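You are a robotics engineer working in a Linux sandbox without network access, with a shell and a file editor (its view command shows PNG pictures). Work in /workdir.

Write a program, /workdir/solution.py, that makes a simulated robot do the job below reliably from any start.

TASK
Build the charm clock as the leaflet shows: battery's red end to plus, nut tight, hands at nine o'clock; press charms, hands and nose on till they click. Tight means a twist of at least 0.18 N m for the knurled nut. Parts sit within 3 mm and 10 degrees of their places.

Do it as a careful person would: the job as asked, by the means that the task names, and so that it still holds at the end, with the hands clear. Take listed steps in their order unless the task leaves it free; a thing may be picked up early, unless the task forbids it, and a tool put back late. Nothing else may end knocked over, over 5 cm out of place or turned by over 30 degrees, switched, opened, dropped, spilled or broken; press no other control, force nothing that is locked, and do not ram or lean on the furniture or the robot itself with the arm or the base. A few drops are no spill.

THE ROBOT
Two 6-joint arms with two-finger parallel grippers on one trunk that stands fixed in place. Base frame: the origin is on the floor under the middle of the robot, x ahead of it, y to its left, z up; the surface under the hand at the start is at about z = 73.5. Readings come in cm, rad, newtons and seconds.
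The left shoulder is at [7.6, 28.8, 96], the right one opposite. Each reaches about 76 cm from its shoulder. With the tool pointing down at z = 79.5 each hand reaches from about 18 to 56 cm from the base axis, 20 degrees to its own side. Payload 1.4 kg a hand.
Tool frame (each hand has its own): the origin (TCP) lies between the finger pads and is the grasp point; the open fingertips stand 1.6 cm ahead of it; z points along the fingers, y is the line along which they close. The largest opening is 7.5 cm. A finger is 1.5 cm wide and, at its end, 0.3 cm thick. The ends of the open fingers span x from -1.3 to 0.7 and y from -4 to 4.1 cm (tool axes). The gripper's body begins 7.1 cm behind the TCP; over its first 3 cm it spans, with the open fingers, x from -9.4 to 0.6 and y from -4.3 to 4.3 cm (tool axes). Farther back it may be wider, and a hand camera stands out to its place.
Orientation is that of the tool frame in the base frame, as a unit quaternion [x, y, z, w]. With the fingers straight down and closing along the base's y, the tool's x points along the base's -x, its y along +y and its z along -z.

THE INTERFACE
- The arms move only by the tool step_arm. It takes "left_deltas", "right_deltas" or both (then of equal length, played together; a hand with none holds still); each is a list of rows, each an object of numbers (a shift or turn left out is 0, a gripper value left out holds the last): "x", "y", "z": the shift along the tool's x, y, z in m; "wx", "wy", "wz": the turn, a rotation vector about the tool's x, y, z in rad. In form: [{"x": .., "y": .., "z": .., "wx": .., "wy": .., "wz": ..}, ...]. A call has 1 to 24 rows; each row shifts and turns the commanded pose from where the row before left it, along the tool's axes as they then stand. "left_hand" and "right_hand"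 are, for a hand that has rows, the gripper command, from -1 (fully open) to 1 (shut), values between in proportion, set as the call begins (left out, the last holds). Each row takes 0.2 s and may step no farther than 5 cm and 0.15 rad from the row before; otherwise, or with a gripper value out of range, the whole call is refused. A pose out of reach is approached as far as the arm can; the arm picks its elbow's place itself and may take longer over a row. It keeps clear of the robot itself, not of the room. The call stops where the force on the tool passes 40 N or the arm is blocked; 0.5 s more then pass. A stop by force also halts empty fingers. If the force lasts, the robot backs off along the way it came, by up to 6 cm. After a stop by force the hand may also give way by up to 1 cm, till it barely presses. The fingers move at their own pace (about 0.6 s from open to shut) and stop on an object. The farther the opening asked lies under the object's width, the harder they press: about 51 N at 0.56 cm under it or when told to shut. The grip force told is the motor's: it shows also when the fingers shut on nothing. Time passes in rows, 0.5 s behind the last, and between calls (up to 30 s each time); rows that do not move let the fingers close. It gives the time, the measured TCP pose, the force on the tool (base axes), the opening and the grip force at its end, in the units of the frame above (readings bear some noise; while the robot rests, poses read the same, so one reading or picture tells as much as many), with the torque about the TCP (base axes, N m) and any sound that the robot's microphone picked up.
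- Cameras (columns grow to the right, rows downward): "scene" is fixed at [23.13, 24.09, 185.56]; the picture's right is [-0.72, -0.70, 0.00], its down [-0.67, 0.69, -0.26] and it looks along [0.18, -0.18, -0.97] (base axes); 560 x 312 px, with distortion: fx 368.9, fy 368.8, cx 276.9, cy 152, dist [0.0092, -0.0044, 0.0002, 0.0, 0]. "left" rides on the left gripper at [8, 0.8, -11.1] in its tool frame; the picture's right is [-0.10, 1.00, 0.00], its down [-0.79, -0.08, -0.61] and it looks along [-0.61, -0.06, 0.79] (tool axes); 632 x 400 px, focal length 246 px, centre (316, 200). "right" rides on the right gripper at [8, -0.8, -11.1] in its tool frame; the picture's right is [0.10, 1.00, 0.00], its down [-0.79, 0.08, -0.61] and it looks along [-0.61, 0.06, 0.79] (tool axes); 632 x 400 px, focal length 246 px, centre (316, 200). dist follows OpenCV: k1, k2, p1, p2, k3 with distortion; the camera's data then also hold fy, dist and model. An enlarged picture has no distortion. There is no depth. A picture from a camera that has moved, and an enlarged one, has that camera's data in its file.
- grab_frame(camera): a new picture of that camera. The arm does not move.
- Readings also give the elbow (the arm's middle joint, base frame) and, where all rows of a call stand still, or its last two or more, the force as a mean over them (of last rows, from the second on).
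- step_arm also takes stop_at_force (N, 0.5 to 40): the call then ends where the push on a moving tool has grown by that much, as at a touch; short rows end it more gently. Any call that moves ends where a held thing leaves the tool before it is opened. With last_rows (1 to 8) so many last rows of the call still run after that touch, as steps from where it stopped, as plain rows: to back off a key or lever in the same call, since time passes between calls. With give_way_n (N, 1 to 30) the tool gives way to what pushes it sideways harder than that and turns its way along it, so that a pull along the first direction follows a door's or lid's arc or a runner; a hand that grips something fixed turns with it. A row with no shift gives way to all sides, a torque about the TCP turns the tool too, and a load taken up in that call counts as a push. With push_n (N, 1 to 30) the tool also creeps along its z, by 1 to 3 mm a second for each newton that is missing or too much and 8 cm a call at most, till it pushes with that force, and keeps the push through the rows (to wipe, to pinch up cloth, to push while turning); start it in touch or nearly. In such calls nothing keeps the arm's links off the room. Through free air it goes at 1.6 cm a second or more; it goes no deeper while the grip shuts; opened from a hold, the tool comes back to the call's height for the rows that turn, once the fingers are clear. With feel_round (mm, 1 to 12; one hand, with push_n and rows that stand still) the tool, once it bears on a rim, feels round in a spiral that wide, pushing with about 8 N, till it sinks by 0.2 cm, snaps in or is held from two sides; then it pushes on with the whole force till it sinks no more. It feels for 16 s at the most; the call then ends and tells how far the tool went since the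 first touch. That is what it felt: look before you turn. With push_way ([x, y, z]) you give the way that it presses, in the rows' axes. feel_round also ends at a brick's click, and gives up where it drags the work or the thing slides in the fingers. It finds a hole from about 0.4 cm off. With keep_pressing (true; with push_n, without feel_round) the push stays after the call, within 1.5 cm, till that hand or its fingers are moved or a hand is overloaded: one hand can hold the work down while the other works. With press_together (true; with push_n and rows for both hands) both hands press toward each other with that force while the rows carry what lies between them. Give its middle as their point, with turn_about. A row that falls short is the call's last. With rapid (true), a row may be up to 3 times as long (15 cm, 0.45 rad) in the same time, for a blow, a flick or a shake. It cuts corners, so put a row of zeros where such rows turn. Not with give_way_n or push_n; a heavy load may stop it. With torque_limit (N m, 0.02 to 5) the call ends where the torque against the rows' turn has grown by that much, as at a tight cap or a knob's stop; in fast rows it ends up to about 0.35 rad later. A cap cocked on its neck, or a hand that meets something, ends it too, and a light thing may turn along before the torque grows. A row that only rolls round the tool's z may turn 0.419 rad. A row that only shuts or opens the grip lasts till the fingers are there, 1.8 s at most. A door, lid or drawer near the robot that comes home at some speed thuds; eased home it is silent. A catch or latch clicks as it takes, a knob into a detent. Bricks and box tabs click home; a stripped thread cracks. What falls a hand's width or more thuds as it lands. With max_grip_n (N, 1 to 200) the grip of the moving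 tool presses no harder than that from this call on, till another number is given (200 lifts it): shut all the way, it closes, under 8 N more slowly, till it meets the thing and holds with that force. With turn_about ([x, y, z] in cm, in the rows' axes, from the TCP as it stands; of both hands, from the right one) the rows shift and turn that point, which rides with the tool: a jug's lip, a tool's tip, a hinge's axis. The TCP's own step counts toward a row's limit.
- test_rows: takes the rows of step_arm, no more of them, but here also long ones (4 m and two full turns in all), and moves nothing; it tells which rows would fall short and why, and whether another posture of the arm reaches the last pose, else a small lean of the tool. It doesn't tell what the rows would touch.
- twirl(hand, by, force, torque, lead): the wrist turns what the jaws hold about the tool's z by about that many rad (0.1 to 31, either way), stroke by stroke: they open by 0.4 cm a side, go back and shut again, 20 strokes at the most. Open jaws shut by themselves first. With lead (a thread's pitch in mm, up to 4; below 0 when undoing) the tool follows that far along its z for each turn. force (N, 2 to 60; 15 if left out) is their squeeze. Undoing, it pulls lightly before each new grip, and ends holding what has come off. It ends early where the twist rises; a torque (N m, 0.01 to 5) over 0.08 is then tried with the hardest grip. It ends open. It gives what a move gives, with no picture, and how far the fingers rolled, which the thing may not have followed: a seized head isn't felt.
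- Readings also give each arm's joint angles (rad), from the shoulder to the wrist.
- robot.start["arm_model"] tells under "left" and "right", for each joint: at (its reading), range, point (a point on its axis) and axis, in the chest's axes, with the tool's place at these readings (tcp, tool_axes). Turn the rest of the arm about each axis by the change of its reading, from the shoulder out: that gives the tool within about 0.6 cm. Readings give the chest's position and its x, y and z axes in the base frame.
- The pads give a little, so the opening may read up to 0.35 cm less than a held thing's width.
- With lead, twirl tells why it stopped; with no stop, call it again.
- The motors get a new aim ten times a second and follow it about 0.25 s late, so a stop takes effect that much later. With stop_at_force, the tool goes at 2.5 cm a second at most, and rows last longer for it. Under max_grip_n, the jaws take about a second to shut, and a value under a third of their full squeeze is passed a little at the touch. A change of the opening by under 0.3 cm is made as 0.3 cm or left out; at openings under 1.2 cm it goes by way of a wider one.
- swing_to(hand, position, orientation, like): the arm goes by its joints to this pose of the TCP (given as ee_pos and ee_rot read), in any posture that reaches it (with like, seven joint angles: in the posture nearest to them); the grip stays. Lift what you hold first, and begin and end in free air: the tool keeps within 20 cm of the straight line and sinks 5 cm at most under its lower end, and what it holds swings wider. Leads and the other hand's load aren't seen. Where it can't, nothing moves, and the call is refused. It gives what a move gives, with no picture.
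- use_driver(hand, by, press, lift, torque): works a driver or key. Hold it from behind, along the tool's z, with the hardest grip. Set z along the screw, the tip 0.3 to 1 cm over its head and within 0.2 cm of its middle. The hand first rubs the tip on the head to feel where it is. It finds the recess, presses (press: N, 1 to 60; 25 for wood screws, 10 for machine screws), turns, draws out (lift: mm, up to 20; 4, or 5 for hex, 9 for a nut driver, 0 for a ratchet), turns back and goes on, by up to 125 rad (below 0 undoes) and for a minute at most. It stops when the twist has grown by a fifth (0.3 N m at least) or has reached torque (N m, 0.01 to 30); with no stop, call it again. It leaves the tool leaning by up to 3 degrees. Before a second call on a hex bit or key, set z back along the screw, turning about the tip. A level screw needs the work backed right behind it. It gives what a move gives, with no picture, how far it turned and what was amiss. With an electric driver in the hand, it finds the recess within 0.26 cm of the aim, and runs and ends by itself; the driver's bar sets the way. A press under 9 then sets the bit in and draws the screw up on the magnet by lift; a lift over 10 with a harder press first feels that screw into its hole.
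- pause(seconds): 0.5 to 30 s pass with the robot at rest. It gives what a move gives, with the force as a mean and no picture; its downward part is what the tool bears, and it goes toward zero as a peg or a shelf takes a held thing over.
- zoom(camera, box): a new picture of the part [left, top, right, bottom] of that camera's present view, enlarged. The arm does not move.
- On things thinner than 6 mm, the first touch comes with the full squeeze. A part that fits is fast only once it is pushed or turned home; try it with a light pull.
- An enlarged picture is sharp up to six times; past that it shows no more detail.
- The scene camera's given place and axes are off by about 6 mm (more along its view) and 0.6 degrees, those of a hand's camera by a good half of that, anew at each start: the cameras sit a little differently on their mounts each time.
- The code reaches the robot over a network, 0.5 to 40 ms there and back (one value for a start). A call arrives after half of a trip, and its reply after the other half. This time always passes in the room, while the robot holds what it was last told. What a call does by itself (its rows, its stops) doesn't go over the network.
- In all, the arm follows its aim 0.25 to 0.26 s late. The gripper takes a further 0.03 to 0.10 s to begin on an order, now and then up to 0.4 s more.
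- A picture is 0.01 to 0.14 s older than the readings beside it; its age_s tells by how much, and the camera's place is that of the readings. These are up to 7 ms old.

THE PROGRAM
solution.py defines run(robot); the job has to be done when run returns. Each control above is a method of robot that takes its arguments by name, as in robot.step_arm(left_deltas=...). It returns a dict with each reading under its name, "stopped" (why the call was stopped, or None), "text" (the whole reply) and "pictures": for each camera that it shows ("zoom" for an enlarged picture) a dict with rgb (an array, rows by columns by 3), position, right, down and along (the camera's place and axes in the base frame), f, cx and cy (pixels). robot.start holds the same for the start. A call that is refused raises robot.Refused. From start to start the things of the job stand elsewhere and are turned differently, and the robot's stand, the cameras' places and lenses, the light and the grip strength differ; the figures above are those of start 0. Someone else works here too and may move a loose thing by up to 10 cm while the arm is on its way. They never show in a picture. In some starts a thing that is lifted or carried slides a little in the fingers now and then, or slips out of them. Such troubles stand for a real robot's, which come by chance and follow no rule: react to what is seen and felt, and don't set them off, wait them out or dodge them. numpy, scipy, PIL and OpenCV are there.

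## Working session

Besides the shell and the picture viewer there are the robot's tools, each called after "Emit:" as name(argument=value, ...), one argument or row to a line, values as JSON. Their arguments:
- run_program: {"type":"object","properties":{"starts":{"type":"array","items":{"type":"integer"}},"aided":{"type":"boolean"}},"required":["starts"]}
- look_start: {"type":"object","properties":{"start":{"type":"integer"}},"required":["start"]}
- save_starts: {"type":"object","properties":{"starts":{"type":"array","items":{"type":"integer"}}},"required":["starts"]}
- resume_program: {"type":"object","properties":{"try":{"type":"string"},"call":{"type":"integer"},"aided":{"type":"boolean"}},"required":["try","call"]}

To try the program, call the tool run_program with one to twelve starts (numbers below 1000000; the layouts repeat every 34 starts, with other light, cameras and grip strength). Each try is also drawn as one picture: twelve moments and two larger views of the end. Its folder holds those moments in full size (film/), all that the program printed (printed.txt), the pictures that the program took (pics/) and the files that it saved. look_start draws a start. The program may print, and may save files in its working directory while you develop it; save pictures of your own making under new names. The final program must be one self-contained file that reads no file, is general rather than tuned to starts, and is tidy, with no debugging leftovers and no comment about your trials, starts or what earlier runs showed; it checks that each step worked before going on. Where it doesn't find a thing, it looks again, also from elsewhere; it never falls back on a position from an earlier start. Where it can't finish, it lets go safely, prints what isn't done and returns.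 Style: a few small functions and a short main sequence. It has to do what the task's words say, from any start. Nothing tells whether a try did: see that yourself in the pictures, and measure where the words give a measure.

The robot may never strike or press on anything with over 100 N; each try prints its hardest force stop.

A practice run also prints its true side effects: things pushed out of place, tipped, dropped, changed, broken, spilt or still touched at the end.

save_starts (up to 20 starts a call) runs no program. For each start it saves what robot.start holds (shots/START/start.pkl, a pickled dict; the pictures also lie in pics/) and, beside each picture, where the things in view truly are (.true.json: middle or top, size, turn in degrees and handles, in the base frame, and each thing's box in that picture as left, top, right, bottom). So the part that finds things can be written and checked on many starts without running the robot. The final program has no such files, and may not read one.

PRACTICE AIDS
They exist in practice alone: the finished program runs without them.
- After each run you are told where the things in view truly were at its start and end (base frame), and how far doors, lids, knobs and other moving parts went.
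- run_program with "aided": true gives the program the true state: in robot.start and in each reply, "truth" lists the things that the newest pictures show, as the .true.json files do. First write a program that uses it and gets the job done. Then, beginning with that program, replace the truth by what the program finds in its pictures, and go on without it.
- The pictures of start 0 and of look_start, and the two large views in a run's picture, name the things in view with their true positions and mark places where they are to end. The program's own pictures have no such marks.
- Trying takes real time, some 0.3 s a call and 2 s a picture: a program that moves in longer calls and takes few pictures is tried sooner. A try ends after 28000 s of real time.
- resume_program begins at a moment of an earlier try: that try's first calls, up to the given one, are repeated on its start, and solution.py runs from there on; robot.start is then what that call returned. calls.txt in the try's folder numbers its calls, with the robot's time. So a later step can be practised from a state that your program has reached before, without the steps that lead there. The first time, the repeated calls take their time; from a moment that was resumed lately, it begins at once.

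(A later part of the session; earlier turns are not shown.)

```bash
cd /workdir; cat src/c_vision.py
```

```text
# ---------------------------------------------------------------- vision

LYING = (0.3, 0.3, 0.4, 0.01, 0.01, 0.15)


def tone(rgb):
    """Colour as logarithms, with brightness counting little, so that light and shade matter less."""
    logs = np.log(np.asarray(rgb, np.float32) + 6)
    return logs - 0.7 * logs.mean(-1, keepdims=True)


def shaded(colour, beside):
    """The colour of a side face, which is darker and mirrors what lies beside it."""
    beside = np.asarray(beside, float)
    return np.asarray(colour) * 0.5 * (beside / beside.mean(-1, keepdims=True)) ** 0.8


def glaring(colour):
    return 0.6 * np.asarray(colour) + 0.4 * np.array(WHITE)


class Picture:
    def __init__(self, rgb, focal, centre, camera, fingers=()):
        self.rgb, self.focal, self.centre, self.camera = rgb, focal, np.asarray(centre, float), camera
        self.fingers = list(fingers)
        self.size = np.array(rgb.shape[1::-1])
        self.smooth = cv2.GaussianBlur(rgb.astype(np.float32), (0, 0), 0.7)
        self.tone = tone(self.smooth)

    def project(self, points):
        local = (np.asarray(points) - self.camera[:3, 3]) @ self.camera[:3, :3]
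        return self.centre + self.focal * local[..., :2] / np.maximum(local[..., 2:], 0.3)

    def on_plane(self, pixels, z):
        rays = np.insert((pixels - self.centre) / self.focal, 2, 1, axis=-1) @ self.camera[:3, :3].T
        return self.camera[:3, 3] + rays * (z - self.camera[2, 3]) / np.minimum(rays[..., 2:], -1e-3)

    def scale(self, point):
        """Pixels for a centimetre at this point."""
        return self.focal / max((point - self.camera[:3, 3]) @ self.camera[:3, 2], 0.3)

    def paint(self, layers):
        """A map of the layer on top at each pixel, and the outlines of the traced pieces."""
        labels, outlines = np.full(self.size[::-1], -1, np.int16), []
        for index, layer in enumerate(layers):
            for piece in layer.pieces:
                pixels = self.project(piece)
                if (pixels.max(0) > 0).all() and (pixels.min(0) < self.size).all():
                    hull = cv2.convexHull(pixels.astype(np.float32), returnPoints=False)[:, 0]
                    cv2.fillConvexPoly(labels, np.round((pixels[hull] - 0.5) * 16).astype(np.int32), index, shift=4)
                    if layer.traced:
                        outlines.append((index, piece[hull], pixels[hull]))
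        return labels, outlines


def camera_pose(data):
    pose = shift(*data['position'])
    pose[:3, :3] = Rotation.from_matrix(np.c_[data['right'], data['down'], data['along']]).as_matrix()
    return pose


def outline_samples(picture, layers, own):
    """Points on the visible outlines of the layers in the range own, with normals and the colours on both sides."""
    labels, outlines = picture.paint(layers)
    rows = [np.zeros((0, 6))]
    for index, corners, pixels in outlines:
        if index in own:
            sides = np.roll(pixels, -1, 0) - pixels
            lengths = norm(sides, axis=1) + 1e-9
            ends = np.cumsum(lengths)
            marks = np.arange(2, ends[-1], 4)
            i = np.searchsorted(ends, marks)
            share = ((ends[i] - marks) / lengths[i])[:, None]
            rows.append(np.c_[corners[i] * share + np.roll(corners, -1, 0)[i] * (1 - share),
                              sides[i, ::-1] * [1, -1] / lengths[i, None], np.full(len(i), index)])
    rows = np.vstack(rows)
    pixels = picture.project(rows[:, :3])
    inside = ((pixels > 4) & (pixels < picture.size - 4)).all(1)
    rows, pixels = rows[inside], pixels[inside]
    inner, outer = (labels[tuple((pixels + step * rows[:, 3:5]).astype(int).T[::-1])] for step in (-1.3, 1.6))
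    colours = np.array([layer.colour for layer in layers] + [MAT], float)
    seen = (inner == rows[:, 5]) & (outer < inner) & (colours[inner] != colours[outer]).any(1)
    return rows[seen, :3], rows[seen, 3:5], colours[inner[seen]], colours[outer[seen]]


def find_edges(picture, pixels, normals, inner, outer, reach):
    """Along each normal: where the colour changes from inner to outer, and how well it does."""
    steps = np.arange(-reach - 2, reach + 2.01, 0.5)
    path = pixels[:, None] + steps[:, None] * normals[:, None] - 0.5
    across = normals[:, None, ::-1] * [-1.2, 1.2]

    def sample(image):
        return sum(cv2.remap(image, (path + k * across).astype(np.float32), None, cv2.INTER_LINEAR,
                             borderMode=cv2.BORDER_REPLICATE) for k in (-1, 0, 1)) / 3

    tones, scores = sample(picture.tone), []
    change = tones[:, :-8] - tones[:, 8:]
    for colour in (inner, shaded(inner, outer), glaring(inner)):
        wanted = (tone(colour) - tone(outer))[:, None]
        size = norm(wanted, axis=2) + 1e-6
        along = (change * wanted).sum(2) / size
        aside = np.sqrt(np.maximum((change ** 2).sum(2) - along ** 2, 0))
        scores.append((np.minimum(along, 1.2 * size + 0.2 * along) - 0.7 * aside) / size)
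    score = np.max(scores, 0)
    row, best = np.arange(len(pixels)), np.argmax(score * (1 - 0.3 * (steps[4:-4] / reach) ** 2), 1)
    ramp = sample(picture.smooth)[row[:, None], best[:, None] + np.arange(9)]
    span = (ramp[:, 0] - ramp[:, 8])[:, None]
    share = np.clip(((ramp - ramp[:, 8:]) * span).sum(2) / ((span ** 2).sum(2) + 1e-6), -0.2, 1.2)
    offset = steps[best] + 0.5 * (share.sum(1) - 0.5)
    return pixels + offset[:, None] * normals, np.clip((score[row, best] - 0.15) / 0.3, 0, 1)


def refine(picture, model, prior, spread, reach=0.3, behind=(), before=None, start=None):
    """Fits a model's outlines to the picture. Returns its pose and the share of the outline that was found."""
    behind, before = list(behind), picture.fingers if before is None else list(before)
    own = range(len(behind), len(behind) + len(model))
    stiffness = 1 / np.square(spread)
    six = np.zeros(6) if start is None else untwist(inv(prior) @ start)
    widest = np.clip(reach * picture.scale(prior[:3, 3]), 4, 40)
    for pixel_reach in np.geomspace(widest, 3, int(2 + widest ** 0.5)).round():
        pose = prior @ twist(six)
        points, normals, inner, outer = outline_samples(picture, behind + moved(model, pose) + before, own)
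        if len(points) < 12:
            return pose, 0.0
        edges, trust = find_edges(picture, picture.project(points), normals, inner, outer, pixel_reach)
        points = carry(inv(pose), points)

        def misfit(values):
            return ((picture.project(carry(prior @ twist(values), points)) - edges) * normals).sum(1)

        for tolerance in np.maximum(0.6, pixel_reach / 3 * 0.75 ** np.arange(4)):
            error = misfit(six)
            slope = np.stack([(misfit(six + 1e-4 * unit) - error) / 1e-4 for unit in np.eye(6)], 1)
            weight = trust / (1 + (error / tolerance) ** 2) ** 2 / (3 * tolerance) ** 2
            six = six - np.linalg.solve(slope.T @ (slope * weight[:, None]) + np.diag(stiffness),
                                        slope.T @ (weight * error) + stiffness * six)
    return prior @ twist(six), float(np.mean(trust * (abs(misfit(six)) < 1.5)))


def against_mat(picture):
    """The picture with the mat's light and shade evened out, a mask of the bare mat, and one of the open view."""
    grid = np.dstack(np.meshgrid(*(np.arange(n) + 0.5 for n in picture.size)))
    places = picture.on_plane(grid, TABLE)
    fingers = (picture.paint(picture.fingers)[0] >= 0).astype(np.uint8)
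    view = cv2.dilate(fingers, np.ones((5, 5), np.uint8)) == 0
    hue = picture.tone - picture.tone.mean(2, keepdims=True)
    mat_hue = tone(MAT) - tone(MAT).mean()
    mat = view & (norm(hue - mat_hue, axis=2) < 0.2) & (hue[..., 1] - hue[..., 0] > 0) & (hue[..., 1] > 0.03)
    mat &= (abs(places[..., 0] - 48) < 34) & (abs(places[..., 1]) < 65)
    if mat.sum() < 500:
        return picture.smooth, mat, view
    local = np.median(picture.smooth[mat], axis=0) * np.ones_like(picture.smooth)
    scale = picture.scale(np.median(places[mat], axis=0))
    for blur in (8, 3, 1.5):
        even = picture.smooth / local * MAT
        if blur < 8:
            mat = view & (norm(tone(even) - tone(MAT), axis=2) < 0.15)
        small = cv2.resize(np.dstack([picture.smooth, np.ones(mat.shape)]) * mat[..., None], None, fx=0.125, fy=0.125,
                           interpolation=cv2.INTER_AREA)
        sums = cv2.resize(cv2.GaussianBlur(small, (0, 0), blur * scale / 8), tuple(map(int, picture.size)))
        local = (sums[..., :3] + 0.02 * local) / (sums[..., 3:] + 0.02)
    even = (picture.smooth / local * MAT).astype(np.float32)
    return even, view & (norm(tone(even) - tone(MAT), axis=2) < 0.17), view


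def match(picture, even, view, name, place, slack, yaws=None):
    """Slides and turns a coloured drawing of the part over the picture. Returns the likeliest poses, with scores."""
    model, symmetry = KINDS[name].model, KINDS[name].symmetry
    points = points_of(model)
    middle = (points.min(0) + points.max(0)) / 2
    radius = norm(points - middle, axis=1).max()
    place = np.r_[place[:2], place[2] + middle[2]]
    pixels = picture.project(place + prism(oval(radius), -middle[2], middle[2]))
    zoom = min(1.0, (34 + 3 * radius) / np.ptp(pixels, axis=0).max())
    pad = int(slack * picture.scale(place) * zoom) + 1
    corner, size = pixels.min(0) - 4 / zoom, np.ceil(np.ptp(pixels, axis=0) * zoom).astype(int) + 9
    warp = np.c_[np.eye(2) * zoom, pad - (corner - 0.5) * zoom - 0.5]
    patch, valid = (cv2.warpAffine(cv2.GaussianBlur(image, (0, 0), 0.3 / zoom), warp, tuple(map(int, size + 2 * pad)))
                    for image in (even, view.astype(np.float32)))
    tones = tone(patch)
    from_mat = norm(tones - tone(MAT), axis=2)
    gains = []
    for layer in model:
        off = unlike(tones, layer.colour)
        gains.append(((from_mat - off) / (from_mat + off + 0.05) * (valid > 0.9)).astype(np.float32))
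    clutter = (np.clip(from_mat / 0.2 - 0.6, 0, 1) * (valid > 0.9)).astype(np.float32)
    canvas = Picture(np.zeros((*size[::-1], 3)), picture.focal * zoom, (picture.centre - corner) * zoom, picture.camera)
    found = []
    for yaw in np.radians(np.arange(0, 360 / symmetry, 15 if symmetry > 5 else 10)) if yaws is None else yaws:
        pose = flat(*place, yaw) @ shift(*-middle)
        labels = canvas.paint(moved(model, pose))[0]
        body = (labels >= 0).astype(np.float32)
        fringe = cv2.dilate(body, np.ones((7, 7), np.uint8)) - cv2.dilate(body, np.ones((3, 3), np.uint8))
        total = sum(cv2.matchTemplate(gain, (labels == index).astype(np.float32), cv2.TM_CCORR) for index, gain in enumerate(gains))
        _, score, _, at = cv2.minMaxLoc((total - 0.5 * cv2.matchTemplate(clutter, fringe, cv2.TM_CCORR)) / (body.sum() + 1))
        moved_to = picture.on_plane(picture.project(place) + (np.array(at) - pad) / zoom, place[2])
        found.append(Thing(name, shift(*(moved_to - place)) @ pose, likeness=score))
    scores = np.array([thing.score for thing in found])
    peaks = (scores >= ndimage.maximum_filter1d(scores, 5, mode='wrap')) & (scores > scores.max() - 0.1)
    return [found[index] for index in np.argsort(-scores) if peaks[index]][:4]


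def unlike(tones, colour):
    """How far tones are from a colour in light, in shade or in glare."""
    looks = [colour, shaded(colour, MAT), np.multiply(colour, 0.6), glaring(colour), WHITE]
    return (norm(tones[..., None, :] - tone(looks), axis=-1) + [0, 0.03, 0.03, 0.05, 0.12]).min(-1)


def blobs(picture, even, mat, view):
    """Patches that stand out from the mat: the place on the table, the area in cm2 and the tones of each."""
    solid = cv2.morphologyEx((view & ~mat).astype(np.uint8), cv2.MORPH_OPEN, np.ones((2, 2), np.uint8))
    count, labels, stats, centres = cv2.connectedComponentsWithStats(solid)
    for index in range(1, count):
        place = picture.on_plane(centres[index] + 0.5, TABLE + 0.5) - [0, 0, 0.5]
        if stats[index, 4] > 25 and 12 < place[0] < 82 and abs(place[1]) < 68:
            yield place, stats[index, 4] / picture.scale(place) ** 2, tone(even[labels == index])


def identify(picture, even, view, name, place, slack, spread, reach, yaws=None):
    """The best fit of a kind of thing near a place."""
    best = Thing(name, shift(*place))
    for guess in match(picture, even, view, name, place, slack, yaws):
        nearby = yaw_of(guess.pose) + np.radians([-5, 0, 5])
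        guess = match(picture, even, view, name, np.r_[guess.middle[:2], place[2]], 0.3 * slack + 0.2, nearby)[0]
        if guess.likeness > 0.05:
            fit = Thing(name, *refine(picture, guess.model, guess.pose, spread, reach), guess.likeness)
            best = max(best, fit, key=lambda thing: thing.score)
    return best


def spot(picture, names):
    """The small parts that lie on the mat in this picture."""
    even, mat, view = against_mat(picture)
    found = []
    for place, area, tones in blobs(picture, even, mat, view):
        if 1.0 < area < 30:
            fits = [identify(picture, even, view, name, place, 0.8 if area < 12 else 2.5, LYING, 0.2)
                    for name in names if np.mean(unlike(tones, KINDS[name].model[0].colour) < 0.3) > 0.25]
            for thing in sorted(fits, key=lambda fit: -fit.score):
                if thing.share > 0.6 and thing.score > 0.9 and not any(map(thing.overlaps, found)):
                    found.append(thing)
    return found
```

```bash
cd /workdir; cat src/d_arm.py src/e_calibrate.py
```

```text
# ---------------------------------------------------------------- the arms

SHOULDERS = {'left': shift(6, 30, 96), 'right': shift(6, -30, 96)}
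UPPER_ARM, FOREARM, FOREARM_BEND, WRIST = 26.4, np.hypot(24.5, 6), np.arctan2(6, 24.5), 7.4
FLANGE = turn(1, np.pi) @ shift(4.4, 0, 16.63)
LOWEST = np.array([-2.0, -1.5, FOREARM_BEND + 0.15, -1.5, -1.45, -2.0])
HIGHEST = np.array([2.0, 2.0, 2.9, 1.5, 1.45, 2.0])
FRICTION_LAG, LOADED_LAG = np.array([7, 4, 6, 6, 6.5, 6]) / 1000, np.array([0, 9, 0, 0, 0, 0]) / 1000
BACKLASH = np.array([2.7, 0, 0, 0, 1, 0.5]) / 1000
STIFFNESS = np.array([80, 80, 80, 10, 10, 10]) * 100
WIDE_OPEN, FINGERTIP, CRUISE, PAD = 7.5, 1.6, TABLE + 11, np.array([0.05, 0, 1.25])


def forward(shoulder, joints):
    """The tool's pose(s) for six joint angles."""
    q = np.moveaxis(joints, -1, 0)
    return (shoulder @ turn(2, q[0]) @ shift(2) @ turn(1, q[1]) @ shift(z=UPPER_ARM) @ turn(1, q[2])
            @ shift(-6, 0, 24.5) @ turn(1, q[3]) @ shift(z=WRIST) @ turn(1, -np.pi) @ turn(0, q[4]) @ turn(2, q[5]) @ FLANGE)


def inverse(shoulder, pose, least_bend=0.0):
    """The joint angles for the tool's pose(s). Where that is too far, the arm stretches toward it."""
    wrist = inv(shoulder) @ pose @ inv(FLANGE)
    swing = np.arctan2(wrist[..., 1, 3], wrist[..., 0, 3])
    m = turn(2, -swing) @ wrist
    dip = np.pi + np.arctan2(m[..., 0, 2], m[..., 2, 2])
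    out, up = m[..., 0, 3] - 2 - WRIST * np.sin(dip), m[..., 2, 3] - WRIST * np.cos(dip)
    cosine = (out ** 2 + up ** 2 - UPPER_ARM ** 2 - FOREARM ** 2) / (2 * UPPER_ARM * FOREARM)
    bend = np.arccos(np.clip(cosine, -1, np.cos(least_bend)))
    lift = np.arctan2(out, up) - np.arctan2(FOREARM * np.sin(bend), UPPER_ARM + FOREARM * np.cos(bend))
    return np.stack([swing, lift, bend + FOREARM_BEND, dip - lift - bend - FOREARM_BEND,
                     np.arcsin(np.clip(-m[..., 1, 2], -1, 1)), np.arctan2(m[..., 1, 0], m[..., 1, 1])], -1)


def pointing(heading, pitch):
    """The tool's turn: fingers down, leaning forward by pitch, the camera looking along heading."""
    return turn(2, heading) @ turn(1, np.pi - np.asarray(pitch))


def hand_points(opening):
    """Points on the fingers, the gripper's body and its camera, in the tool frame."""
    points = [block(7.2, 10.2, -2.2, 2.2, -13.5, -10.2), block(8.7, 8.7, -0.8, 0.8, -10.2), block(-9.4, 1, -5, 5, -7.1)]
    for z in (1.6, 1.4, 1.0, 0.5, 0, -1, -2, -3, -4, -5.2):
        back, front, thick = (np.interp(-z, -FINGER[:, 0], column) for column in FINGER.T[1:])
        points += [[(x, side * (opening / 2 + y), z) for x in np.linspace(back, front, 5) for y in (0, thick) for side in (-1, 1)]]
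    return np.vstack(points)


def as_rows(poses):
    steps = [untwist(inv(a) @ b) * [0.01, 0.01, 0.01, 1, 1, 1] for a, b in zip(poses, poses[1:])]
    return [dict(zip(('x', 'y', 'z', 'wx', 'wy', 'wz'), map(float, step))) for step in steps]


class Arm:
    """One arm with its camera. Its joints and poses are the true ones: the readings, corrected by the calibration."""

    def __init__(self, robot, side):
        self.robot, self.side, self.shoulder = robot, side, SHOULDERS[side]
        self.offsets, self.sag, self.reading = np.zeros(6), np.zeros(2), None
        self.lag = self.load = np.zeros(6)
        self.note(robot.start)
        data = robot.start['pictures'][side]
        self.given_lens = self.lens = inv(self.pose) @ camera_pose(data)
        self.focal, self.centre, self.size = data['f'], (data['cx'], data['cy']), np.array(data['rgb'].shape[1::-1])

    def note(self, reply):
        pose = shift(*reply[self.side + '_ee_pos'])
        pose[:3, :3] = Rotation.from_quat(reply[self.side + '_ee_rot']).as_matrix()
        motors = inverse(SHOULDERS[self.side], pose)
        self.reading = motors if self.reading is None else np.clip(self.reading, motors - BACKLASH, motors + BACKLASH)
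        self.opening, self.reply = reply[self.side + '_width'], reply

    def errors(self, joints):
        """What the true joint angles have more than the readings."""
        errors = np.zeros_like(joints) + self.offsets
        errors[..., 1] += self.sag[0] * (np.sin(joints[..., 1]) - 0.5)
        errors[..., 3] += self.sag[1] * np.sin(joints[..., 1:4].sum(-1))
        return errors

    @property
    def joints(self):
        return self.reading + self.errors(self.reading)

    @property
    def pose(self):
        return forward(self.shoulder, self.joints)

    def margin(self, poses):
        """How far (rad) the joints stay from their limits at the pose(s); below 0 it is out of reach."""
        joints = inverse(self.shoulder, poses)
        reading = joints - self.errors(joints)
        return np.minimum(np.minimum(reading, joints) - LOWEST, HIGHEST - reading).min(-1)

    def send(self, rows, opening=None, **options):
        if opening is not None:
            options[self.side + '_hand'] = float(np.clip(1 - 2 * opening / WIDE_OPEN, -1, 1))
        self.note(self.robot.step_arm(**{self.side + '_deltas': rows}, **options))
        if self.reply['stopped'] or 'now the measured' in self.reply['text']:
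            self.lag = self.load = np.zeros(6)
        log('step', self, rows=rows, options=options)  # DBG
        return self.reply['stopped']

    def give(self, joints, push):
        """How far the aims must lie past these angles for the soft joints to press the fingers straight down."""
        steps = forward(self.shoulder, joints + 1e-4 * np.eye(6)) - forward(self.shoulder, joints)
        return -push * (steps @ np.r_[PAD, 1])[:, 2] / 1e-4 / STIFFNESS

    def follow(self, path, push=None, stride=4.0, rest=1, least=1, **options):
        """Goes through a list of joint angles. The last aim leads by as much as friction will hold each joint back.

        With push (N, 0 too) the hand expects to bear on something, and presses down with that force.
        """
        path = np.vstack([self.reading, np.clip(path - self.errors(np.array(path)), LOWEST, HIGHEST)])
        last = path[-1] - path[-2]
        way, far = np.sign(last), abs(last) > 0.015
        friction = FRICTION_LAG + LOADED_LAG * abs(np.sin(path[-1, 1]))
        slack = friction - self.lag * way
        loads = [self.load] + [self.give(joints, push or 0) for joints in path[1:]]
        aims = path + self.lag + loads
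        aims[-1] += way * np.where(far, slack, np.maximum(slack, 0.001) * np.clip(abs(last) / 0.002, 0, 1) ** 2)
        rows = []
        for a, b in zip(aims, aims[1:]):
            poses = forward(self.shoulder, np.linspace(a, b, 9))
            length = sum(max(norm(six[:3]) / stride, norm(six[3:]) / 0.12) for six in map(untwist, inv(poses[:-1]) @ poses[1:]))
            rows += as_rows(forward(self.shoulder, np.linspace(a, b, max(int(length) + 1, least) + 1)))
        rows += [{'x': 0}] * rest
        for first in range(0, len(rows), 24):
            if self.send(rows[first:first + 24], **options):
                return self.reply['stopped']
        self.load, self.lag = loads[-1], aims[-1] - loads[-1] - self.reading
        if push is None:
            self.lag = np.where(far, friction * way, np.clip(self.lag, -2.5 * friction, 2.5 * friction))
        return None

    def press(self, push):
        """Presses down with a force from where the hand is. Tells whether something clicked."""
        self.follow([self.joints], push, stride=0.8, rest=2)
        return bool(self.reply.get('heard'))

    def line(self, pose):
        """Joint angles along the straight way from here to a pose."""
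        start = self.pose
        way = untwist(inv(start) @ pose)
        count = int(max(norm(way[:3]) / 2, norm(way[3:]) / 0.1)) + 1
        return [inverse(self.shoulder, start @ twist(way * (k + 1) / count), 0.2) for k in range(count)]

    def move(self, pose, within=None, **options):
        """Goes straight to a pose, and corrects until the fingertips are within that distance of it."""
        for _ in range(6):
            if self.follow(self.line(pose), **options):
                raise Trouble(f'the {self.side} arm met something: {self.reply["stopped"]}')
            if within is None or norm((self.pose - pose) @ [0, 0, FINGERTIP, 1]) < within:
                return

    def raised(self, joints, height):
        """The posture nearest to this one in which no part of the hand is below that height."""
        for _ in range(4):
            pose = forward(self.shoulder, joints)
            missing = height - carry(pose, hand_points(WIDE_OPEN))[:, 2].min()
            if missing > 0.05:
                joints = inverse(self.shoulder, shift(z=missing) @ pose, 0.35)
                joints = np.clip(joints - self.offsets, LOWEST, HIGHEST) + self.offsets
        return joints

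    def travel(self, pose, **options):
        """Goes up, across above everything on the table, and down to a pose."""
        heights = np.linspace(TABLE, CRUISE, 4)[1:]
        start, goal = self.joints, inverse(self.shoulder, pose, 0.3)
        up, down = ([self.raised(joints, height) for height in heights] for joints in (start, goal))
        across = [self.raised(joints, CRUISE) for joints in np.linspace(up[-1], down[-1], 6)[1:-1]]
        path = [start] + up + across + down[::-1] + [goal]
        path = [b for a, b in zip(path, path[1:]) if norm(a - b) > 1e-3]
        if path and self.follow(path, **options):
            raise Trouble(f'the {self.side} arm met something: {self.reply["stopped"]}')

    def park(self):
        outward = np.sign(self.shoulder[1, 3])
        pose = shift(20, 52 * outward, 98) @ pointing(outward, 0)
        if apart(self.pose, pose) > 3:
            self.travel(pose)

    def grip(self, opening, **options):
        self.send([{'x': 0}] * 3, opening, **options)

    def look(self, points=None, box=None):
        """A picture, enlarged to take in these points or that box."""
        camera = self.pose @ self.lens
        if points is not None:
            pixels = Picture(np.zeros((8, 8, 3)), self.focal, self.centre, camera).project(points)
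            box = np.clip([pixels.min(0), pixels.max(0)], 0, self.size).ravel()
        if box is None:
            data = self.robot.grab_frame(camera=self.side)['pictures'][self.side]
        else:
            half = self.size / 2 * np.clip(np.max(np.subtract(box[2:], box[:2]) / self.size), 1 / 5, 0.99)
            middle = np.clip(np.add(box[2:], box[:2]) / 2, half, self.size - half)
            data = self.robot.zoom(camera=self.side, box=[*map(float, middle - half), *map(float, middle + half)])['pictures']['zoom']
        log('pic', self, data=data)  # DBG
        return Picture(data['rgb'], data['f'], (data['cx'], data['cy']), camera, moved(finger_model(self.opening), self.pose))


# ---------------------------------------------------------------- calibration

def viewpoints(arm, place, count):
    """Well spread poses from which the hand camera sees a place clear of the fingers."""
    outward = np.arctan2(*(place - arm.shoulder[:3, 3])[1::-1])
    grid = np.meshgrid(outward + np.linspace(-1.5, 1.5, 11), np.linspace(-0.3, 0.6, 7), (-0.25, 0, 0.25), (24, 29))
    heading, pitch, roll, distance = (axis.ravel() for axis in grid)
    poses = pointing(heading, pitch) @ turn(0, roll)
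    sight = carry(arm.lens, distance[:, None] * [0, -0.3, 0.95])
    poses[:, :3, 3] = place - (poses[:, :3, :3] @ sight[..., None])[..., 0]
    hand = carry(poses, hand_points(WIDE_OPEN))
    poses = poses[(arm.margin(poses) > 0.08) & (hand[..., 2].min(1) > CRUISE + 1) & (hand[..., 0].min(1) > 20)]
    joints, chosen = inverse(arm.shoulder, poses) * [1, 1, 1, 1.5, 1.5, 0.7], [arm.joints]
    for _ in range(min(count, len(poses))):
        index = norm(joints[:, None] - chosen, axis=2).min(1).argmax() if len(chosen) > 1 else norm(joints - joints.mean(0), axis=1).argmin()
        chosen.append(joints[index])
        yield poses[index]


def around(thing, margin):
    """Points that enclose a thing with a margin."""
    points = points_of(thing.model)
    low, high = points.min(0), points.max(0)
    return carry(thing.pose, prism(oval(*(high - low)[:2] / 2 + margin, *(high + low)[:2] / 2), low[2], high[2]))


def find_large(picture, name, yaws=None):
    """The base or the dial in a picture whose camera pose may be some degrees off."""
    even, mat, view = against_mat(picture)
    fits = [identify(picture, even, view, name, place, 5, (3, 3, 3, 0.1, 0.1, 0.2), 1.2, yaws)
            for place, area, _ in blobs(picture, even, mat, view) if 120 < area < 900]
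    log_text('large', name, [round(thing.share, 2) for thing in fits])  # DBG
    return max((thing for thing in fits if thing.share > 0.72), key=lambda thing: thing.score, default=None)


# What is calibrated, as usual value and spread: joint offsets, sag, the shoulder's mount, the camera's mount.
USUAL = np.r_[np.zeros(6), 0.009, 0.01, 0, 0, -0.5, 0, -0.01, np.zeros(6)]
SPREAD = np.r_[0.01, 0.015, 0.015, 0.07, 0.04, 0.04, 0.005, 0.005, 3, 3, 0.6, 0.008, 0.008, [0.3] * 3, [0.006] * 3]


def adjust(arm, sightings, base, first):
    """Fits an arm's errors to its sightings of the base and of its own fingers. The first arm also places the base."""
    readings, bases, fingers = map(np.array, zip(*sightings))
    start, ahead = base.pose, np.array([0, 0.7, 1.3, 1.14, 0, 0])

    def misfit(values):
        own = USUAL + SPREAD * values[3:]
        arm.offsets, arm.sag, arm.lens = own[:6], own[6:8], twist(own[13:]) @ arm.given_lens
        arm.shoulder = SHOULDERS[arm.side] @ twist(np.r_[own[8:13], 0])
        base.pose = flat(*start[:2, 3] + values[:2] * first, TABLE, yaw_of(start) + values[2] * first)
        seen = inv(base.pose) @ forward(arm.shoulder, readings + arm.errors(readings)) @ arm.lens @ bases
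        return np.r_[np.ravel(untwist(seen) / [0.07, 0.07, 0.06, 0.003, 0.003, 0.003]),
                     np.ravel(untwist(arm.lens @ fingers) / [0.08, 0.04, 0.08, 0.02, 0.02, 0.01]),
                     (forward(arm.shoulder, ahead + arm.errors(ahead)) - forward(SHOULDERS[arm.side], ahead))[:2, 3] / 0.8,
                     values[:3] / 10, values[3:]]

    fit = least_squares(misfit, np.zeros(3 + len(USUAL)))
    fit = least_squares(misfit, fit.x, loss='soft_l1', f_scale=2)
    misfit(fit.x)
    log_text('cal', len(sightings), np.sqrt(np.mean(fit.fun[:-24] ** 2)), base.pose[:2, 3], np.degrees(arm.offsets), fit.x[9:])  # DBG


def calibrate(arm, base, first):
    """Calibrates an arm from several views of the base."""
    sightings = []
    for pose in viewpoints(arm, base.pose[:3, 3], 14):
        arm.travel(pose)
        arm.grip(WIDE_OPEN)
        tag('cal')  # DBG
        picture = arm.look(np.vstack([around(base, 1.5 if len(sightings) > 1 else 5), carry(arm.pose, block(0, 0, -4.5, 4.5, -1, 2))]))
        if len(sightings) > 1:
            seen = Thing('base', *refine(picture, base.model, base.pose, (1, 1, 1, 0.04, 0.04, 0.04), 1.2))
        else:
            seen = find_large(picture, 'base', yaw_of(base.pose) + np.array([-0.1, 0, 0.1]))
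        fingers, share = refine(picture, finger_model(arm.opening), arm.pose, [0.3] * 3 + [0.006] * 3, 0.6, before=[])
        log_text('seen', seen and seen.share, share)  # DBG
        if seen and seen.share > 0.68 and share > 0.4:
            sightings.append((arm.reading, *inv(picture.camera) @ [seen.pose, fingers]))
            adjust(arm, sightings, base, first)
        if len(sightings) == 8:
            break
    if len(sightings) < 4:
        raise Trouble(f'the {arm.side} arm could not be calibrated')
```

```bash
cd /workdir; cat src/f_bench.py src/g_plan.py
```

```text
# ---------------------------------------------------------------- what lies where

def lookouts(side):
    """Poses from which an arm's camera covers its half of the table, from ever more sides."""
    for y, heading in ((22, 0), (6, -0.5), (38, 0.5)):
        for x, z, pitch in ((42, 97, 0), (29, 98, -0.25), (52, 95, 0.3)):
            yield shift(x, y * side, z) @ pointing(heading * side, pitch)


class Bench:
    """The two arms, and what is known of the things on the table."""

    def __init__(self, robot):
        self.arms = [Arm(robot, 'left'), Arm(robot, 'right')]
        self.base, self.loose, self.fitted = None, [], []

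    def use(self, arm):
        for other in self.arms:
            if other is not arm:
                other.park()

    def set_up(self):
        """Finds the base, calibrates both arms on it and looks the table over."""
        for arm, side in zip(self.arms, (1, -1)):
            self.use(arm)
            self.base = self.base or self.find_base(arm)
            calibrate(arm, self.base, side == 1)
            for pose in list(lookouts(side))[:3]:
                self.scan(arm, pose, [name for name in KINDS if name != 'base'])

    def find_base(self, arm):
        for pose in lookouts(1):
            arm.travel(pose)
            tag('find')  # DBG
            base = find_large(arm.look(), 'base')
            if base:
                return base
        raise Trouble('the base is not to be seen')

    def scan(self, arm, pose, names):
        self.use(arm)
        arm.travel(pose, opening=WIDE_OPEN)
        tag('tile')  # DBG
        if 'dial' in names and not self.known('dial'):
            self.loose += filter(None, [find_large(arm.look(), 'dial')])
        width, height = arm.size / 2
        for left in (0, width / 2, width):
            self.notice(arm.look(box=[left, 0, left + width, height]), set(names) - {'dial'})

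    def notice(self, picture, names):
        for thing in spot(picture, sorted(names)):
            rivals = [other for other in self.loose if thing.overlaps(other)]
            if all(thing.score > other.score for other in rivals):
                self.loose = [other for other in self.loose if other not in rivals] + [thing]

    def known(self, name):
        return sorted((thing for thing in self.loose if thing.name == name), key=lambda thing: -thing.score)

    def find(self, name):
        """The loose things of a name. If none is known, the arms search the table."""
        for poses in zip(lookouts(1), lookouts(-1)):
            for arm, pose in zip(self.arms[::-1], poses[::-1]):
                if not self.known(name) and arm.margin(pose) > 0:
                    self.scan(arm, pose, [name])
        if not self.known(name):
            raise Trouble(f'no {name} is to be seen')
        return self.known(name)

    def confirm(self, arm, thing):
        """Looks at a loose thing from close by and corrects its pose. Tells whether it is still there."""
        tag('hover')  # DBG
        large = thing.name == 'dial'
        picture = arm.look(around(thing, 2))
        even, _, view = against_mat(picture)
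        seen = identify(picture, even, view, thing.name, np.r_[thing.middle[:2], TABLE], 2, LYING, 0.6 if large else 0.25)
        log_text('hover', thing.name, seen.share, seen.likeness, (seen.middle - thing.middle), np.degrees(wrap(yaw_of(seen.pose) - yaw_of(thing.pose))), 'z', seen.pose[2, 3] - TABLE)  # DBG
        if seen.share < 0.55:
            return False
        thing.pose = min(seen.turns(), key=lambda pose: norm(pose[:3, :3] - thing.pose[:3, :3]))
        return True

    def clock(self):
        """A model of the clock as far as it is built. What may sit a little off its place is not traced."""
        names = [thing.name for thing in self.fitted]
        layers = [] if 'dial' in names else list(self.base.model)
        for thing in self.fitted[names.index('dial') if 'dial' in names else 0:]:
            layers += [layer._replace(traced=layer.traced and thing.name == 'dial') for layer in thing.layers]
        stacked = [points_of(thing.layers)[:, 2].max() for thing in self.fitted if not thing.pose[:2, 3].any()]
        return layers + (shaft_model(max(stacked)) if stacked else [])

    def locate(self, arm, before=(), reach=0.6):
        """Corrects the clock's pose from where the hand is, as the base may slide. Tells whether it was seen."""
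        tag('clock')  # DBG
        picture = arm.look(around(self.base, 1.5))
        prior = flat(*self.base.pose[:2, 3], TABLE, yaw_of(self.base.pose))
        pose, share = refine(picture, self.clock(), prior, (0.6, 0.6, 0.25, 0.01, 0.01, 0.06), reach,
                             before=[*before, *picture.fingers], start=self.base.pose)
        log_text('clock', share, untwist(inv(self.base.pose) @ pose) * [1, 1, 1, 57.3, 57.3, 57.3], 'z', pose[2, 3] - TABLE)  # DBG
        if share > 0.5:
            self.base.pose = pose
        return share > 0.5

    def relief(self, without):
        lying = [layer for thing in self.loose if thing is not without for layer in thing.layers]
        return Relief(moved(self.clock(), self.base.pose) + lying)


class Relief:
    """A map of how high things stand, the robot's own plate among them."""
    CELL, CORNER, SHAPE = 0.2, np.array([0, -80]), (450, 800)

    def __init__(self, layers):
        self.heights = np.full(self.SHAPE, TABLE, np.float32)
        pieces = [piece for layer in layers for piece in layer.pieces]
        for piece in sorted(pieces + [block(0, 17, -44, 44, 87)], key=lambda piece: piece[:, 2].max()):
            cv2.fillConvexPoly(self.heights, cv2.convexHull(np.array(self.cells(piece)[::-1]).T.copy()), float(piece[:, 2].max()))
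        self.heights = cv2.dilate(self.heights, np.ones((3, 3), np.uint8))

    def cells(self, points):
        cells = np.clip(np.round((points[..., :2] - self.CORNER) / self.CELL), 0, np.subtract(self.SHAPE, 1))
        return tuple(np.moveaxis(cells.astype(np.int32), -1, 0))

    def clearance(self, points):
        """How far the lowest of each set of points stays above what lies beneath it."""
        return (points[..., 2] - self.heights[self.cells(points)]).min(-1)

    def free_spots(self, radius):
        """Places on the mat, within easy reach, that have nothing standing within that radius."""
        room = ndimage.distance_transform_edt(self.heights <= TABLE) * self.CELL
        places = np.array([(x, y, TABLE) for x in range(24, 54, 2) for y in range(-36, 46, 2)])
        rooms, spots = room[self.cells(places)], []
        for index in np.argsort(-np.minimum(rooms, radius + 3) + 0.01 * norm(places[:, :2] - [32, 5], axis=1)):
            if rooms[index] > radius and all(norm(places[index] - spot) > 7 for spot in spots):
                spots.append(places[index])
        return spots[:12]


# ---------------------------------------------------------------- choosing a hold

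# A hold: the tool's pose in the part's frame, the part's width between the jaws, and a cost.
Hold = namedtuple('Hold', 'tool width cost')
HOVER, DETOUR = 4.0, 1.0


def holds_on(name):
    holds = []
    for pitch in np.radians(np.arange(-30, 50, 6)):
        for grip in KINDS[name].grips:
            tool = pointing(grip.heading, pitch)
            height = grip.tip - carry(tool, hand_points(0))[:, 2].min()
            holds.append(Hold(shift(*[grip.x, grip.y] - carry(tool, PAD)[:2], height) @ tool, grip.width,
                              grip.cost + 3 * (pitch - 0.05) ** 2))
    return holds


def strain(arm, poses, holds, relief, gap):
    """For each pose of a part and each hold: how awkward that is for an arm; infinite where it cannot be done."""
    tools = np.reshape(poses, (-1, 1, 4, 4)) @ np.array([hold.tool for hold in holds])
    margin = np.minimum(arm.margin(tools), arm.margin(shift(z=HOVER) @ tools))
    result = np.where(margin > 0.03, 5 * np.maximum(0.25 - margin, 0), np.inf)
    for index, hold in enumerate(holds):
        able = np.flatnonzero(result[:, index] < np.inf)
        if len(able):
            tight, roomy = (relief.clearance(carry(tools[able, index], hand_points(hold.width + room))) > 0.1 for room in (gap, gap + 0.8))
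            result[able, index] += np.where(tight, 0.5 * ~roomy, np.inf)
    return result


def best_holds(arm, poses, holds, relief, gap):
    """The cheapest holds for a part in any of its equal poses: cost, hold and pose of each."""
    costs = strain(arm, poses, holds, relief, gap) + [hold.cost for hold in holds]
    return [(costs[:, index].min(), holds[index], poses[costs[:, index].argmin()])
            for index in np.argsort(costs.min(0)) if costs[:, index].min() < np.inf]


def route(bench, thing, goal):
    """The next move toward the goal: arm, hold, and where to set the thing down; None for the goal itself.

    Where no single hold suits both ends, the thing is first set down on a free spot, turned to suit the next hold.
    """
    relief, holds = bench.relief(thing), holds_on(thing.name)
    exact = [hold for hold in holds if hold.cost < 3]
    picks = {arm: best_holds(arm, [thing.pose], holds, relief, 1.0) for arm in bench.arms}
    fits = {arm: best_holds(arm, Thing(thing.name, goal).turns(), exact, relief, 0.4) for arm in bench.arms}
    moves = [(cost + other, arm, hold, pose, True) for arm in bench.arms for cost, hold, _ in picks[arm]
             for other, same, pose in fits[arm] if same is hold]
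    radius = norm(points_of(thing.model)[:, :2], axis=1).max()
    stops = [flat(*spot, yaw) for spot in relief.free_spots(radius + 1.5) for yaw in np.radians(np.arange(0, 360, 15))]
    if stops and min((move[0] for move in moves), default=np.inf) > DETOUR:
        onward = np.full(len(stops), np.inf)
        for arm in bench.arms:
            if fits[arm]:
                costs, chosen, _ = zip(*fits[arm][:20])
                onward = np.minimum(onward, (strain(arm, stops, chosen, relief, 1.0) + costs + [hold.cost for hold in chosen]).min(1))
        for arm in bench.arms:
            if picks[arm]:
                costs, chosen, _ = zip(*picks[arm][:30])
                total = 0.5 * (strain(arm, stops, chosen, relief, 1.0) + costs) + onward[:, None] + DETOUR
                total += 0.005 * np.array([[apart(stop, thing.pose)] for stop in stops])
                stop, index = np.unravel_index(total.argmin(), total.shape)
                moves.append((total.min(), arm, chosen[index], stops[stop], False))
    cost, *move = min(moves, key=lambda move: move[0], default=[np.inf])
    if cost == np.inf:
        raise Trouble(f'the {thing.name} is out of reach')
    log_text('route', thing.name, cost, move[0].side, 'final' if move[3] else move[2][:2, 3], 'pitch', np.degrees(np.arcsin(-move[1].tool[2, 0])), 'cost', move[1].cost, 'width', move[1].width)  # DBG
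    return move
```

```bash
cd /workdir; cat src/h_handle.py src/i_fit.py; cat dev/dbg.py dev/x8.py dev/x5.py
```

```text
# ---------------------------------------------------------------- picking up and putting down

def pick_up(bench, arm, thing, hold):
    """Takes a thing off the table. Returns its pose in the tool frame, or None if it did not come along."""
    opening = min(hold.width + 1.3, WIDE_OPEN)
    arm.move(shift(z=1.0) @ thing.pose @ hold.tool, opening=opening)
    arm.move(thing.pose @ hold.tool, within=0.15)
    held = inv(arm.pose) @ thing.pose
    log_text('at part', (inv(thing.pose @ hold.tool) @ arm.pose)[:3, 3], 'dz', (arm.pose - thing.pose @ hold.tool)[2, 3])  # DBG
    tag('atpart'); arm.look(around(thing, 1))  # DBG
    arm.grip(0)
    log_text('gripped', arm.opening, hold.width)  # DBG
    if arm.opening < 0.5 * hold.width:
        arm.grip(opening)
        return None
    arm.move(shift(z=HOVER) @ arm.pose)
    held = shift(y=inv(hold.tool)[1, 3] - held[1, 3]) @ held
    return in_hand(arm, thing, held)


def in_hand(arm, thing, held, behind=()):
    """The pose of a held thing in the tool frame, as the camera sees it; None if it is gone."""
    tag('held')  # DBG
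    thing.pose = arm.pose @ held
    picture = arm.look(around(thing, 0.6))
    pose, share = refine(picture, thing.model, thing.pose, (0.3, 0.3, 0.15, 0.015, 0.015, 0.15), 0.4, behind)
    log_text('held', thing.name, share, untwist(inv(thing.pose) @ pose) * [1, 1, 1, 57.3, 57.3, 57.3], arm.opening)  # DBG
    thing.pose = pose
    return inv(arm.pose) @ pose if share > 0.3 else None


def let_go(arm, gap):
    arm.grip(min(arm.opening + gap, WIDE_OPEN))
    arm.move(shift(z=HOVER) @ arm.pose)


def put_down(arm, thing, held, stop):
    arm.travel(shift(z=1.0) @ stop @ inv(held))
    arm.move(shift(z=-0.15) @ stop @ inv(held))
    thing.pose = flat(*(arm.pose @ held)[:2, 3], TABLE, yaw_of(arm.pose @ held))
    log_text('put', (arm.pose @ held)[:3, 3] - stop[:3, 3], arm.reply[arm.side + '_contact_force'])  # DBG
    let_go(arm, 1.3)


def fetch(bench, name, goal):
    """Takes up a loose thing in a hold that suits its goal. Returns the thing, the arm, its pose in the tool and the goal."""
    for _ in range(12):
        thing = bench.find(name)[0]
        arm, hold, stop, final = route(bench, thing, goal)
        bench.use(arm)
        arm.travel(shift(z=HOVER) @ thing.pose @ hold.tool, opening=min(hold.width + 2, WIDE_OPEN))
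        before = thing.pose
        if not bench.confirm(arm, thing):
            bench.loose.remove(thing)
            continue
        if norm(untwist(inv(before) @ thing.pose) * [1, 1, 1, 0, 0, 5]) > 1.5:
            continue
        held = pick_up(bench, arm, thing, hold)
        if held is None:
            let_go(arm, 1.3)
        elif final:
            return thing, arm, held, stop
        else:
            put_down(arm, thing, held, stop)
    raise Trouble(f'the {name} could not be taken up')


def downward(arm):
    return [float(value) for value in -arm.pose[2, :3]]


# ---------------------------------------------------------------- fitting the parts

# A step: the part, its place on the base, how far above that it may first touch and where it rests unpressed,
# and the force that makes it click.
Step = namedtuple('Step', 'name place entry rest press')


def charm(name, hour):
    angle = hour * np.pi / 6
    return Step(name, shift(RING * np.sin(angle), RING * np.cos(angle), DIAL_SEAT + DIAL_FACE), RIM_HEIGHT, 0, 25)


def on_shaft(name, height, rest, press, yaw=0.0):
    return Step(name, flat(0, 0, height, yaw), SHAFT[-1][1] - height, rest, press)


STEPS = [Step('battery', shift(0, BATTERY_Y, BASE_TOP), 0.9, 0.45, 20),
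         on_shaft('dial', DIAL_SEAT, 0, 0), on_shaft('nut', DIAL_SEAT + MUZZLE_TOP, 0.5, 0),
         charm('green bear', 9), charm('blue bear', 6), charm('yellow bear', 3), charm('red bear', 12),
         *[charm('heart', hour) for hour in (11, 1, 5, 7)], *[charm('star', hour) for hour in (10, 2, 4, 8)],
         on_shaft('hour hand', SHAFT[0][1], 0, 25, np.pi / 2), on_shaft('minute hand', SHAFT[1][1], 0, 25),
         on_shaft('nose', SHAFT[2][1], 0, 25)]


import pickle, sys, time, traceback
TAG = ['']
CALLS = [0]
def tag(t): TAG[0] = t
class Counted:
    def __init__(self, robot): self._r = robot; self.start = robot.start; self.Refused = robot.Refused; self.last = robot.start
    def __getattr__(self, name):
        f = getattr(self._r, name)
        def call(**kw):
            CALLS[0] += 1
            self.last = f(**kw)
            return self.last
        return call
def log(kind, arm, **kw):
    e = dict(kind=kind, call=CALLS[0], tag=TAG[0], side=arm.side, reading=arm.reading, offsets=arm.offsets, pose=arm.pose, lens=arm.lens, opening=arm.opening, truth=arm.robot.last.get('truth'), **kw)
    if kind == 'pic':
        d = dict(kw['data']); d['rgb'] = cv2.imencode('.png', d['rgb'][..., ::-1])[1]; e['data'] = d
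    else:
        e['reply'] = {k: v for k, v in arm.reply.items() if k != 'pictures'}
        extra = [l for l in arm.reply['text'].split('\n') if not l.startswith(('time', 'left_', 'right_', 'chest', 'stops so far', 'heard')) and 'joints allow' not in l]
        if any(l.strip() for l in extra): log_text('   >>', ' | '.join(l for l in extra if l.strip())[:400])
    with open('log.pkl', 'ab') as f: pickle.dump(e, f)
np.set_printoptions(precision=2, suppress=True, linewidth=170)
def log_text(*a):
    with open('text.txt', 'a') as f: print(f'[{CALLS[0]}]', *[round(float(x), 2) if isinstance(x, (float, np.floating)) else x for x in a], file=f)
def freeze(x):
    if isinstance(x, Thing): return ('Thing', x.name, x.pose, x.share, x.likeness)
    if isinstance(x, list): return [freeze(y) for y in x]
    return x
def thaw(x):
    if isinstance(x, tuple) and len(x) == 5 and isinstance(x[0], str) and x[0] == 'Thing': return Thing(*x[1:])
    if isinstance(x, list): return [thaw(y) for y in x]
    return x
def snap(bench, label, **extra):
    arms = [{k: ({a: b for a, b in v.items() if a != 'pictures'} if k == 'reply' else v) for k, v in arm.__dict__.items() if k != 'robot'} for arm in bench.arms]
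    state = dict(call=CALLS[0], arms=arms, bench={k: freeze(v) for k, v in bench.__dict__.items() if k != 'arms'}, extra={k: freeze(v) for k, v in extra.items()})
    pickle.dump(state, open(f'state_{CALLS[0]}.pkl', 'wb')); log_text('SNAP', label)
def restore(robot, state):
    CALLS[0] = state['call']
    bench = Bench.__new__(Bench); bench.__dict__.update({k: thaw(v) for k, v in state['bench'].items()}); bench.arms = []
    for d in state['arms']:
        arm = Arm.__new__(Arm); arm.load = np.zeros(6); arm.__dict__.update(d); arm.robot = robot; bench.arms.append(arm)
    for t in bench.fitted:
        if t.pose[2, 3] > 50: t.pose = [s.place for s in STEPS if s.name == t.name][0]
    return bench, {k: thaw(v) for k, v in state['extra'].items()}
def run(robot):
    robot = Counted(robot)
    try:
        if 'STATE' in globals():
            import base64
            bench, extra = restore(robot, pickle.loads(base64.b64decode(STATE)))
        else:
            bench, extra = Bench(robot), None
        main(bench, extra)
    except Exception:
        log_text(traceback.format_exc()); print(traceback.format_exc()[-600:])
def put_on(bench,step,forces=(5,10,15,20,25,30)):
    thing,arm,held,goal=fetch(bench,step.name,bench.base.pose@step.place)
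    place=inv(bench.base.pose)@goal
    def off(): return untwist(inv(goal)@arm.pose@held)*[10,10,10,57.3,57.3,57.3]
    def rep(l): log_text(l,off(),'F',arm.reply[arm.side+'_contact_force'],arm.reply.get('heard'),arm.reply['time'])
    def at(h,o=(0,0)): return goal@shift(*o,h)@inv(held)
    arm.travel(at(step.entry+1.5))
    for attempt in range(5):
        bench.locate(arm,moved(thing.model,arm.pose@held)); goal=bench.base.pose@place
        held=in_hand(arm,thing,held,moved(bench.clock(),bench.base.pose))
        arm.move(at(step.entry+0.4),least=4); rep('near')
        blocks=0
        for k in range(30):
            before=off()[2]/10
            arm.follow(arm.line(at(max(before-0.7,step.rest-0.3))),0,least=5); rep('down')
            after=off()[2]/10
            if after<step.rest+0.15: break
            if before-after<0.2:
                blocks+=1
                tag('block'); arm.look(around(Thing(thing.name,arm.pose@held),0.6))
                if blocks>3 or after<step.rest+0.4: break
                arm.follow(arm.line(at(after+0.4)),0,least=2); rep('   up')
        heard=False
        for f in forces:
            heard=arm.press(f); rep(f'press {f}')
            if heard: break
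        arm.press(0); rep('release')
        tag('in'); arm.look(around(Thing(thing.name,arm.pose@held),0.6))
        if heard or not step.press: break
        arm.follow(arm.line(at(step.entry+1.0)),0,least=2); rep('   up')
    bench.loose.remove(thing); bench.fitted.append(Thing(step.name,place))
    return arm
def nut_tool(heading,pitch,tip=0.25):
    tool=pointing(heading,pitch)
    return shift(*-carry(tool,PAD)[:2],tip-carry(tool,hand_points(0))[:,2].min())@tool
def main(bench,extra):
    arm=put_on(bench,STEPS[2],(3,))
    let_go(arm,1.5)
    bench.locate(arm)
    snap(bench,'nut on')
    for step in (STEPS[3],STEPS[4],STEPS[7],STEPS[11]):
        arm=put_on(bench,step)
        let_go(arm,0.8)
        tag('after'); arm.look(around(Thing(step.name,bench.base.pose@step.place),1))
        snap(bench,step.name)
def nut_tool(heading,pitch,tip=0.3):
    tool=pointing(heading,pitch)
    return shift(*-carry(tool,PAD)[:2],tip-carry(tool,hand_points(0))[:,2].min())@tool
def main(bench,extra):
    thing,held,goal=extra['thing'],extra['held'],extra['goal']; arm=[a for a in bench.arms if a.side==extra['side']][0]
    robot=arm.robot; dial=bench.fitted[-1]; dial0=dial.pose
    def state(l):
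        tag(l); pic=arm.look(around(dial,-4))
        pose,share=refine(pic,dial.model,dial.pose,(0.5,0.5,0.1,0.003,0.003,0.1),0.8)
        if share>0.6: dial.pose=pose
        arm.look(around(Thing('nut',dial.pose@shift(z=MUZZLE_TOP)),1.2))
        log_text(l,'dial',share,untwist(inv(dial0)@pose)*[1,1,1,57.3,57.3,57.3],[t['foot_top_z']+[t['yaw']] for t in robot.last.get('truth',[]) if 'nut' in t['name']])
    def rep(l): log_text(l,(arm.pose@np.r_[PAD,1])[:3]-axis[:3,3],'yaw',np.degrees(yaw_of(arm.pose@turn(1,np.pi))),'F',arm.reply['left_contact_force'],'T',arm.reply['left_wrist_torque'],'w',arm.opening,arm.reply['left_grip_force'],arm.reply['time'])
    axis=shift(*goal[:3,3]); pitch=0.1
    H=np.radians(np.arange(180,-180,-7.0))
    ok=arm.margin(np.array([axis@nut_tool(h,pitch) for h in H]))>0.05
    H=H[ok]; log_text('range',np.degrees(H[[0,-1]]),len(H))
    arm.grip(4.2); arm.lag=np.zeros(6)
    for k in range(14):
        axis=shift(*carry(dial.pose,[0,0,MUZZLE_TOP]))
        h=yaw_of(arm.pose@turn(1,np.pi))
        arm.follow([inverse(arm.shoulder,shift(z=0.9)@axis@nut_tool(a,pitch)) for a in H[::-1] if a>h])
        if k%3==0: state('nut'); axis=shift(*carry(dial.pose,[0,0,MUZZLE_TOP]))
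        arm.move(axis@nut_tool(H[0],pitch),within=0.2)
        arm.grip(0,max_grip_n=20); rep('gripped')
        up=shift(z=(arm.pose-axis@nut_tool(H[0],pitch))[2,3])
        path=[shift(z=-1.2)@up@axis@nut_tool(a,pitch) for a in H]+[up@axis@nut_tool(H[-1],pitch)]
        stopped=arm.follow(list(inverse(arm.shoulder,np.array(path))),torque_limit=0.15); rep('turned')
        if stopped: break
        arm.grip(4.2)
    state('seated')
    snap(bench,'nut seated',thing=thing,side=arm.side,held=held,goal=goal)
```

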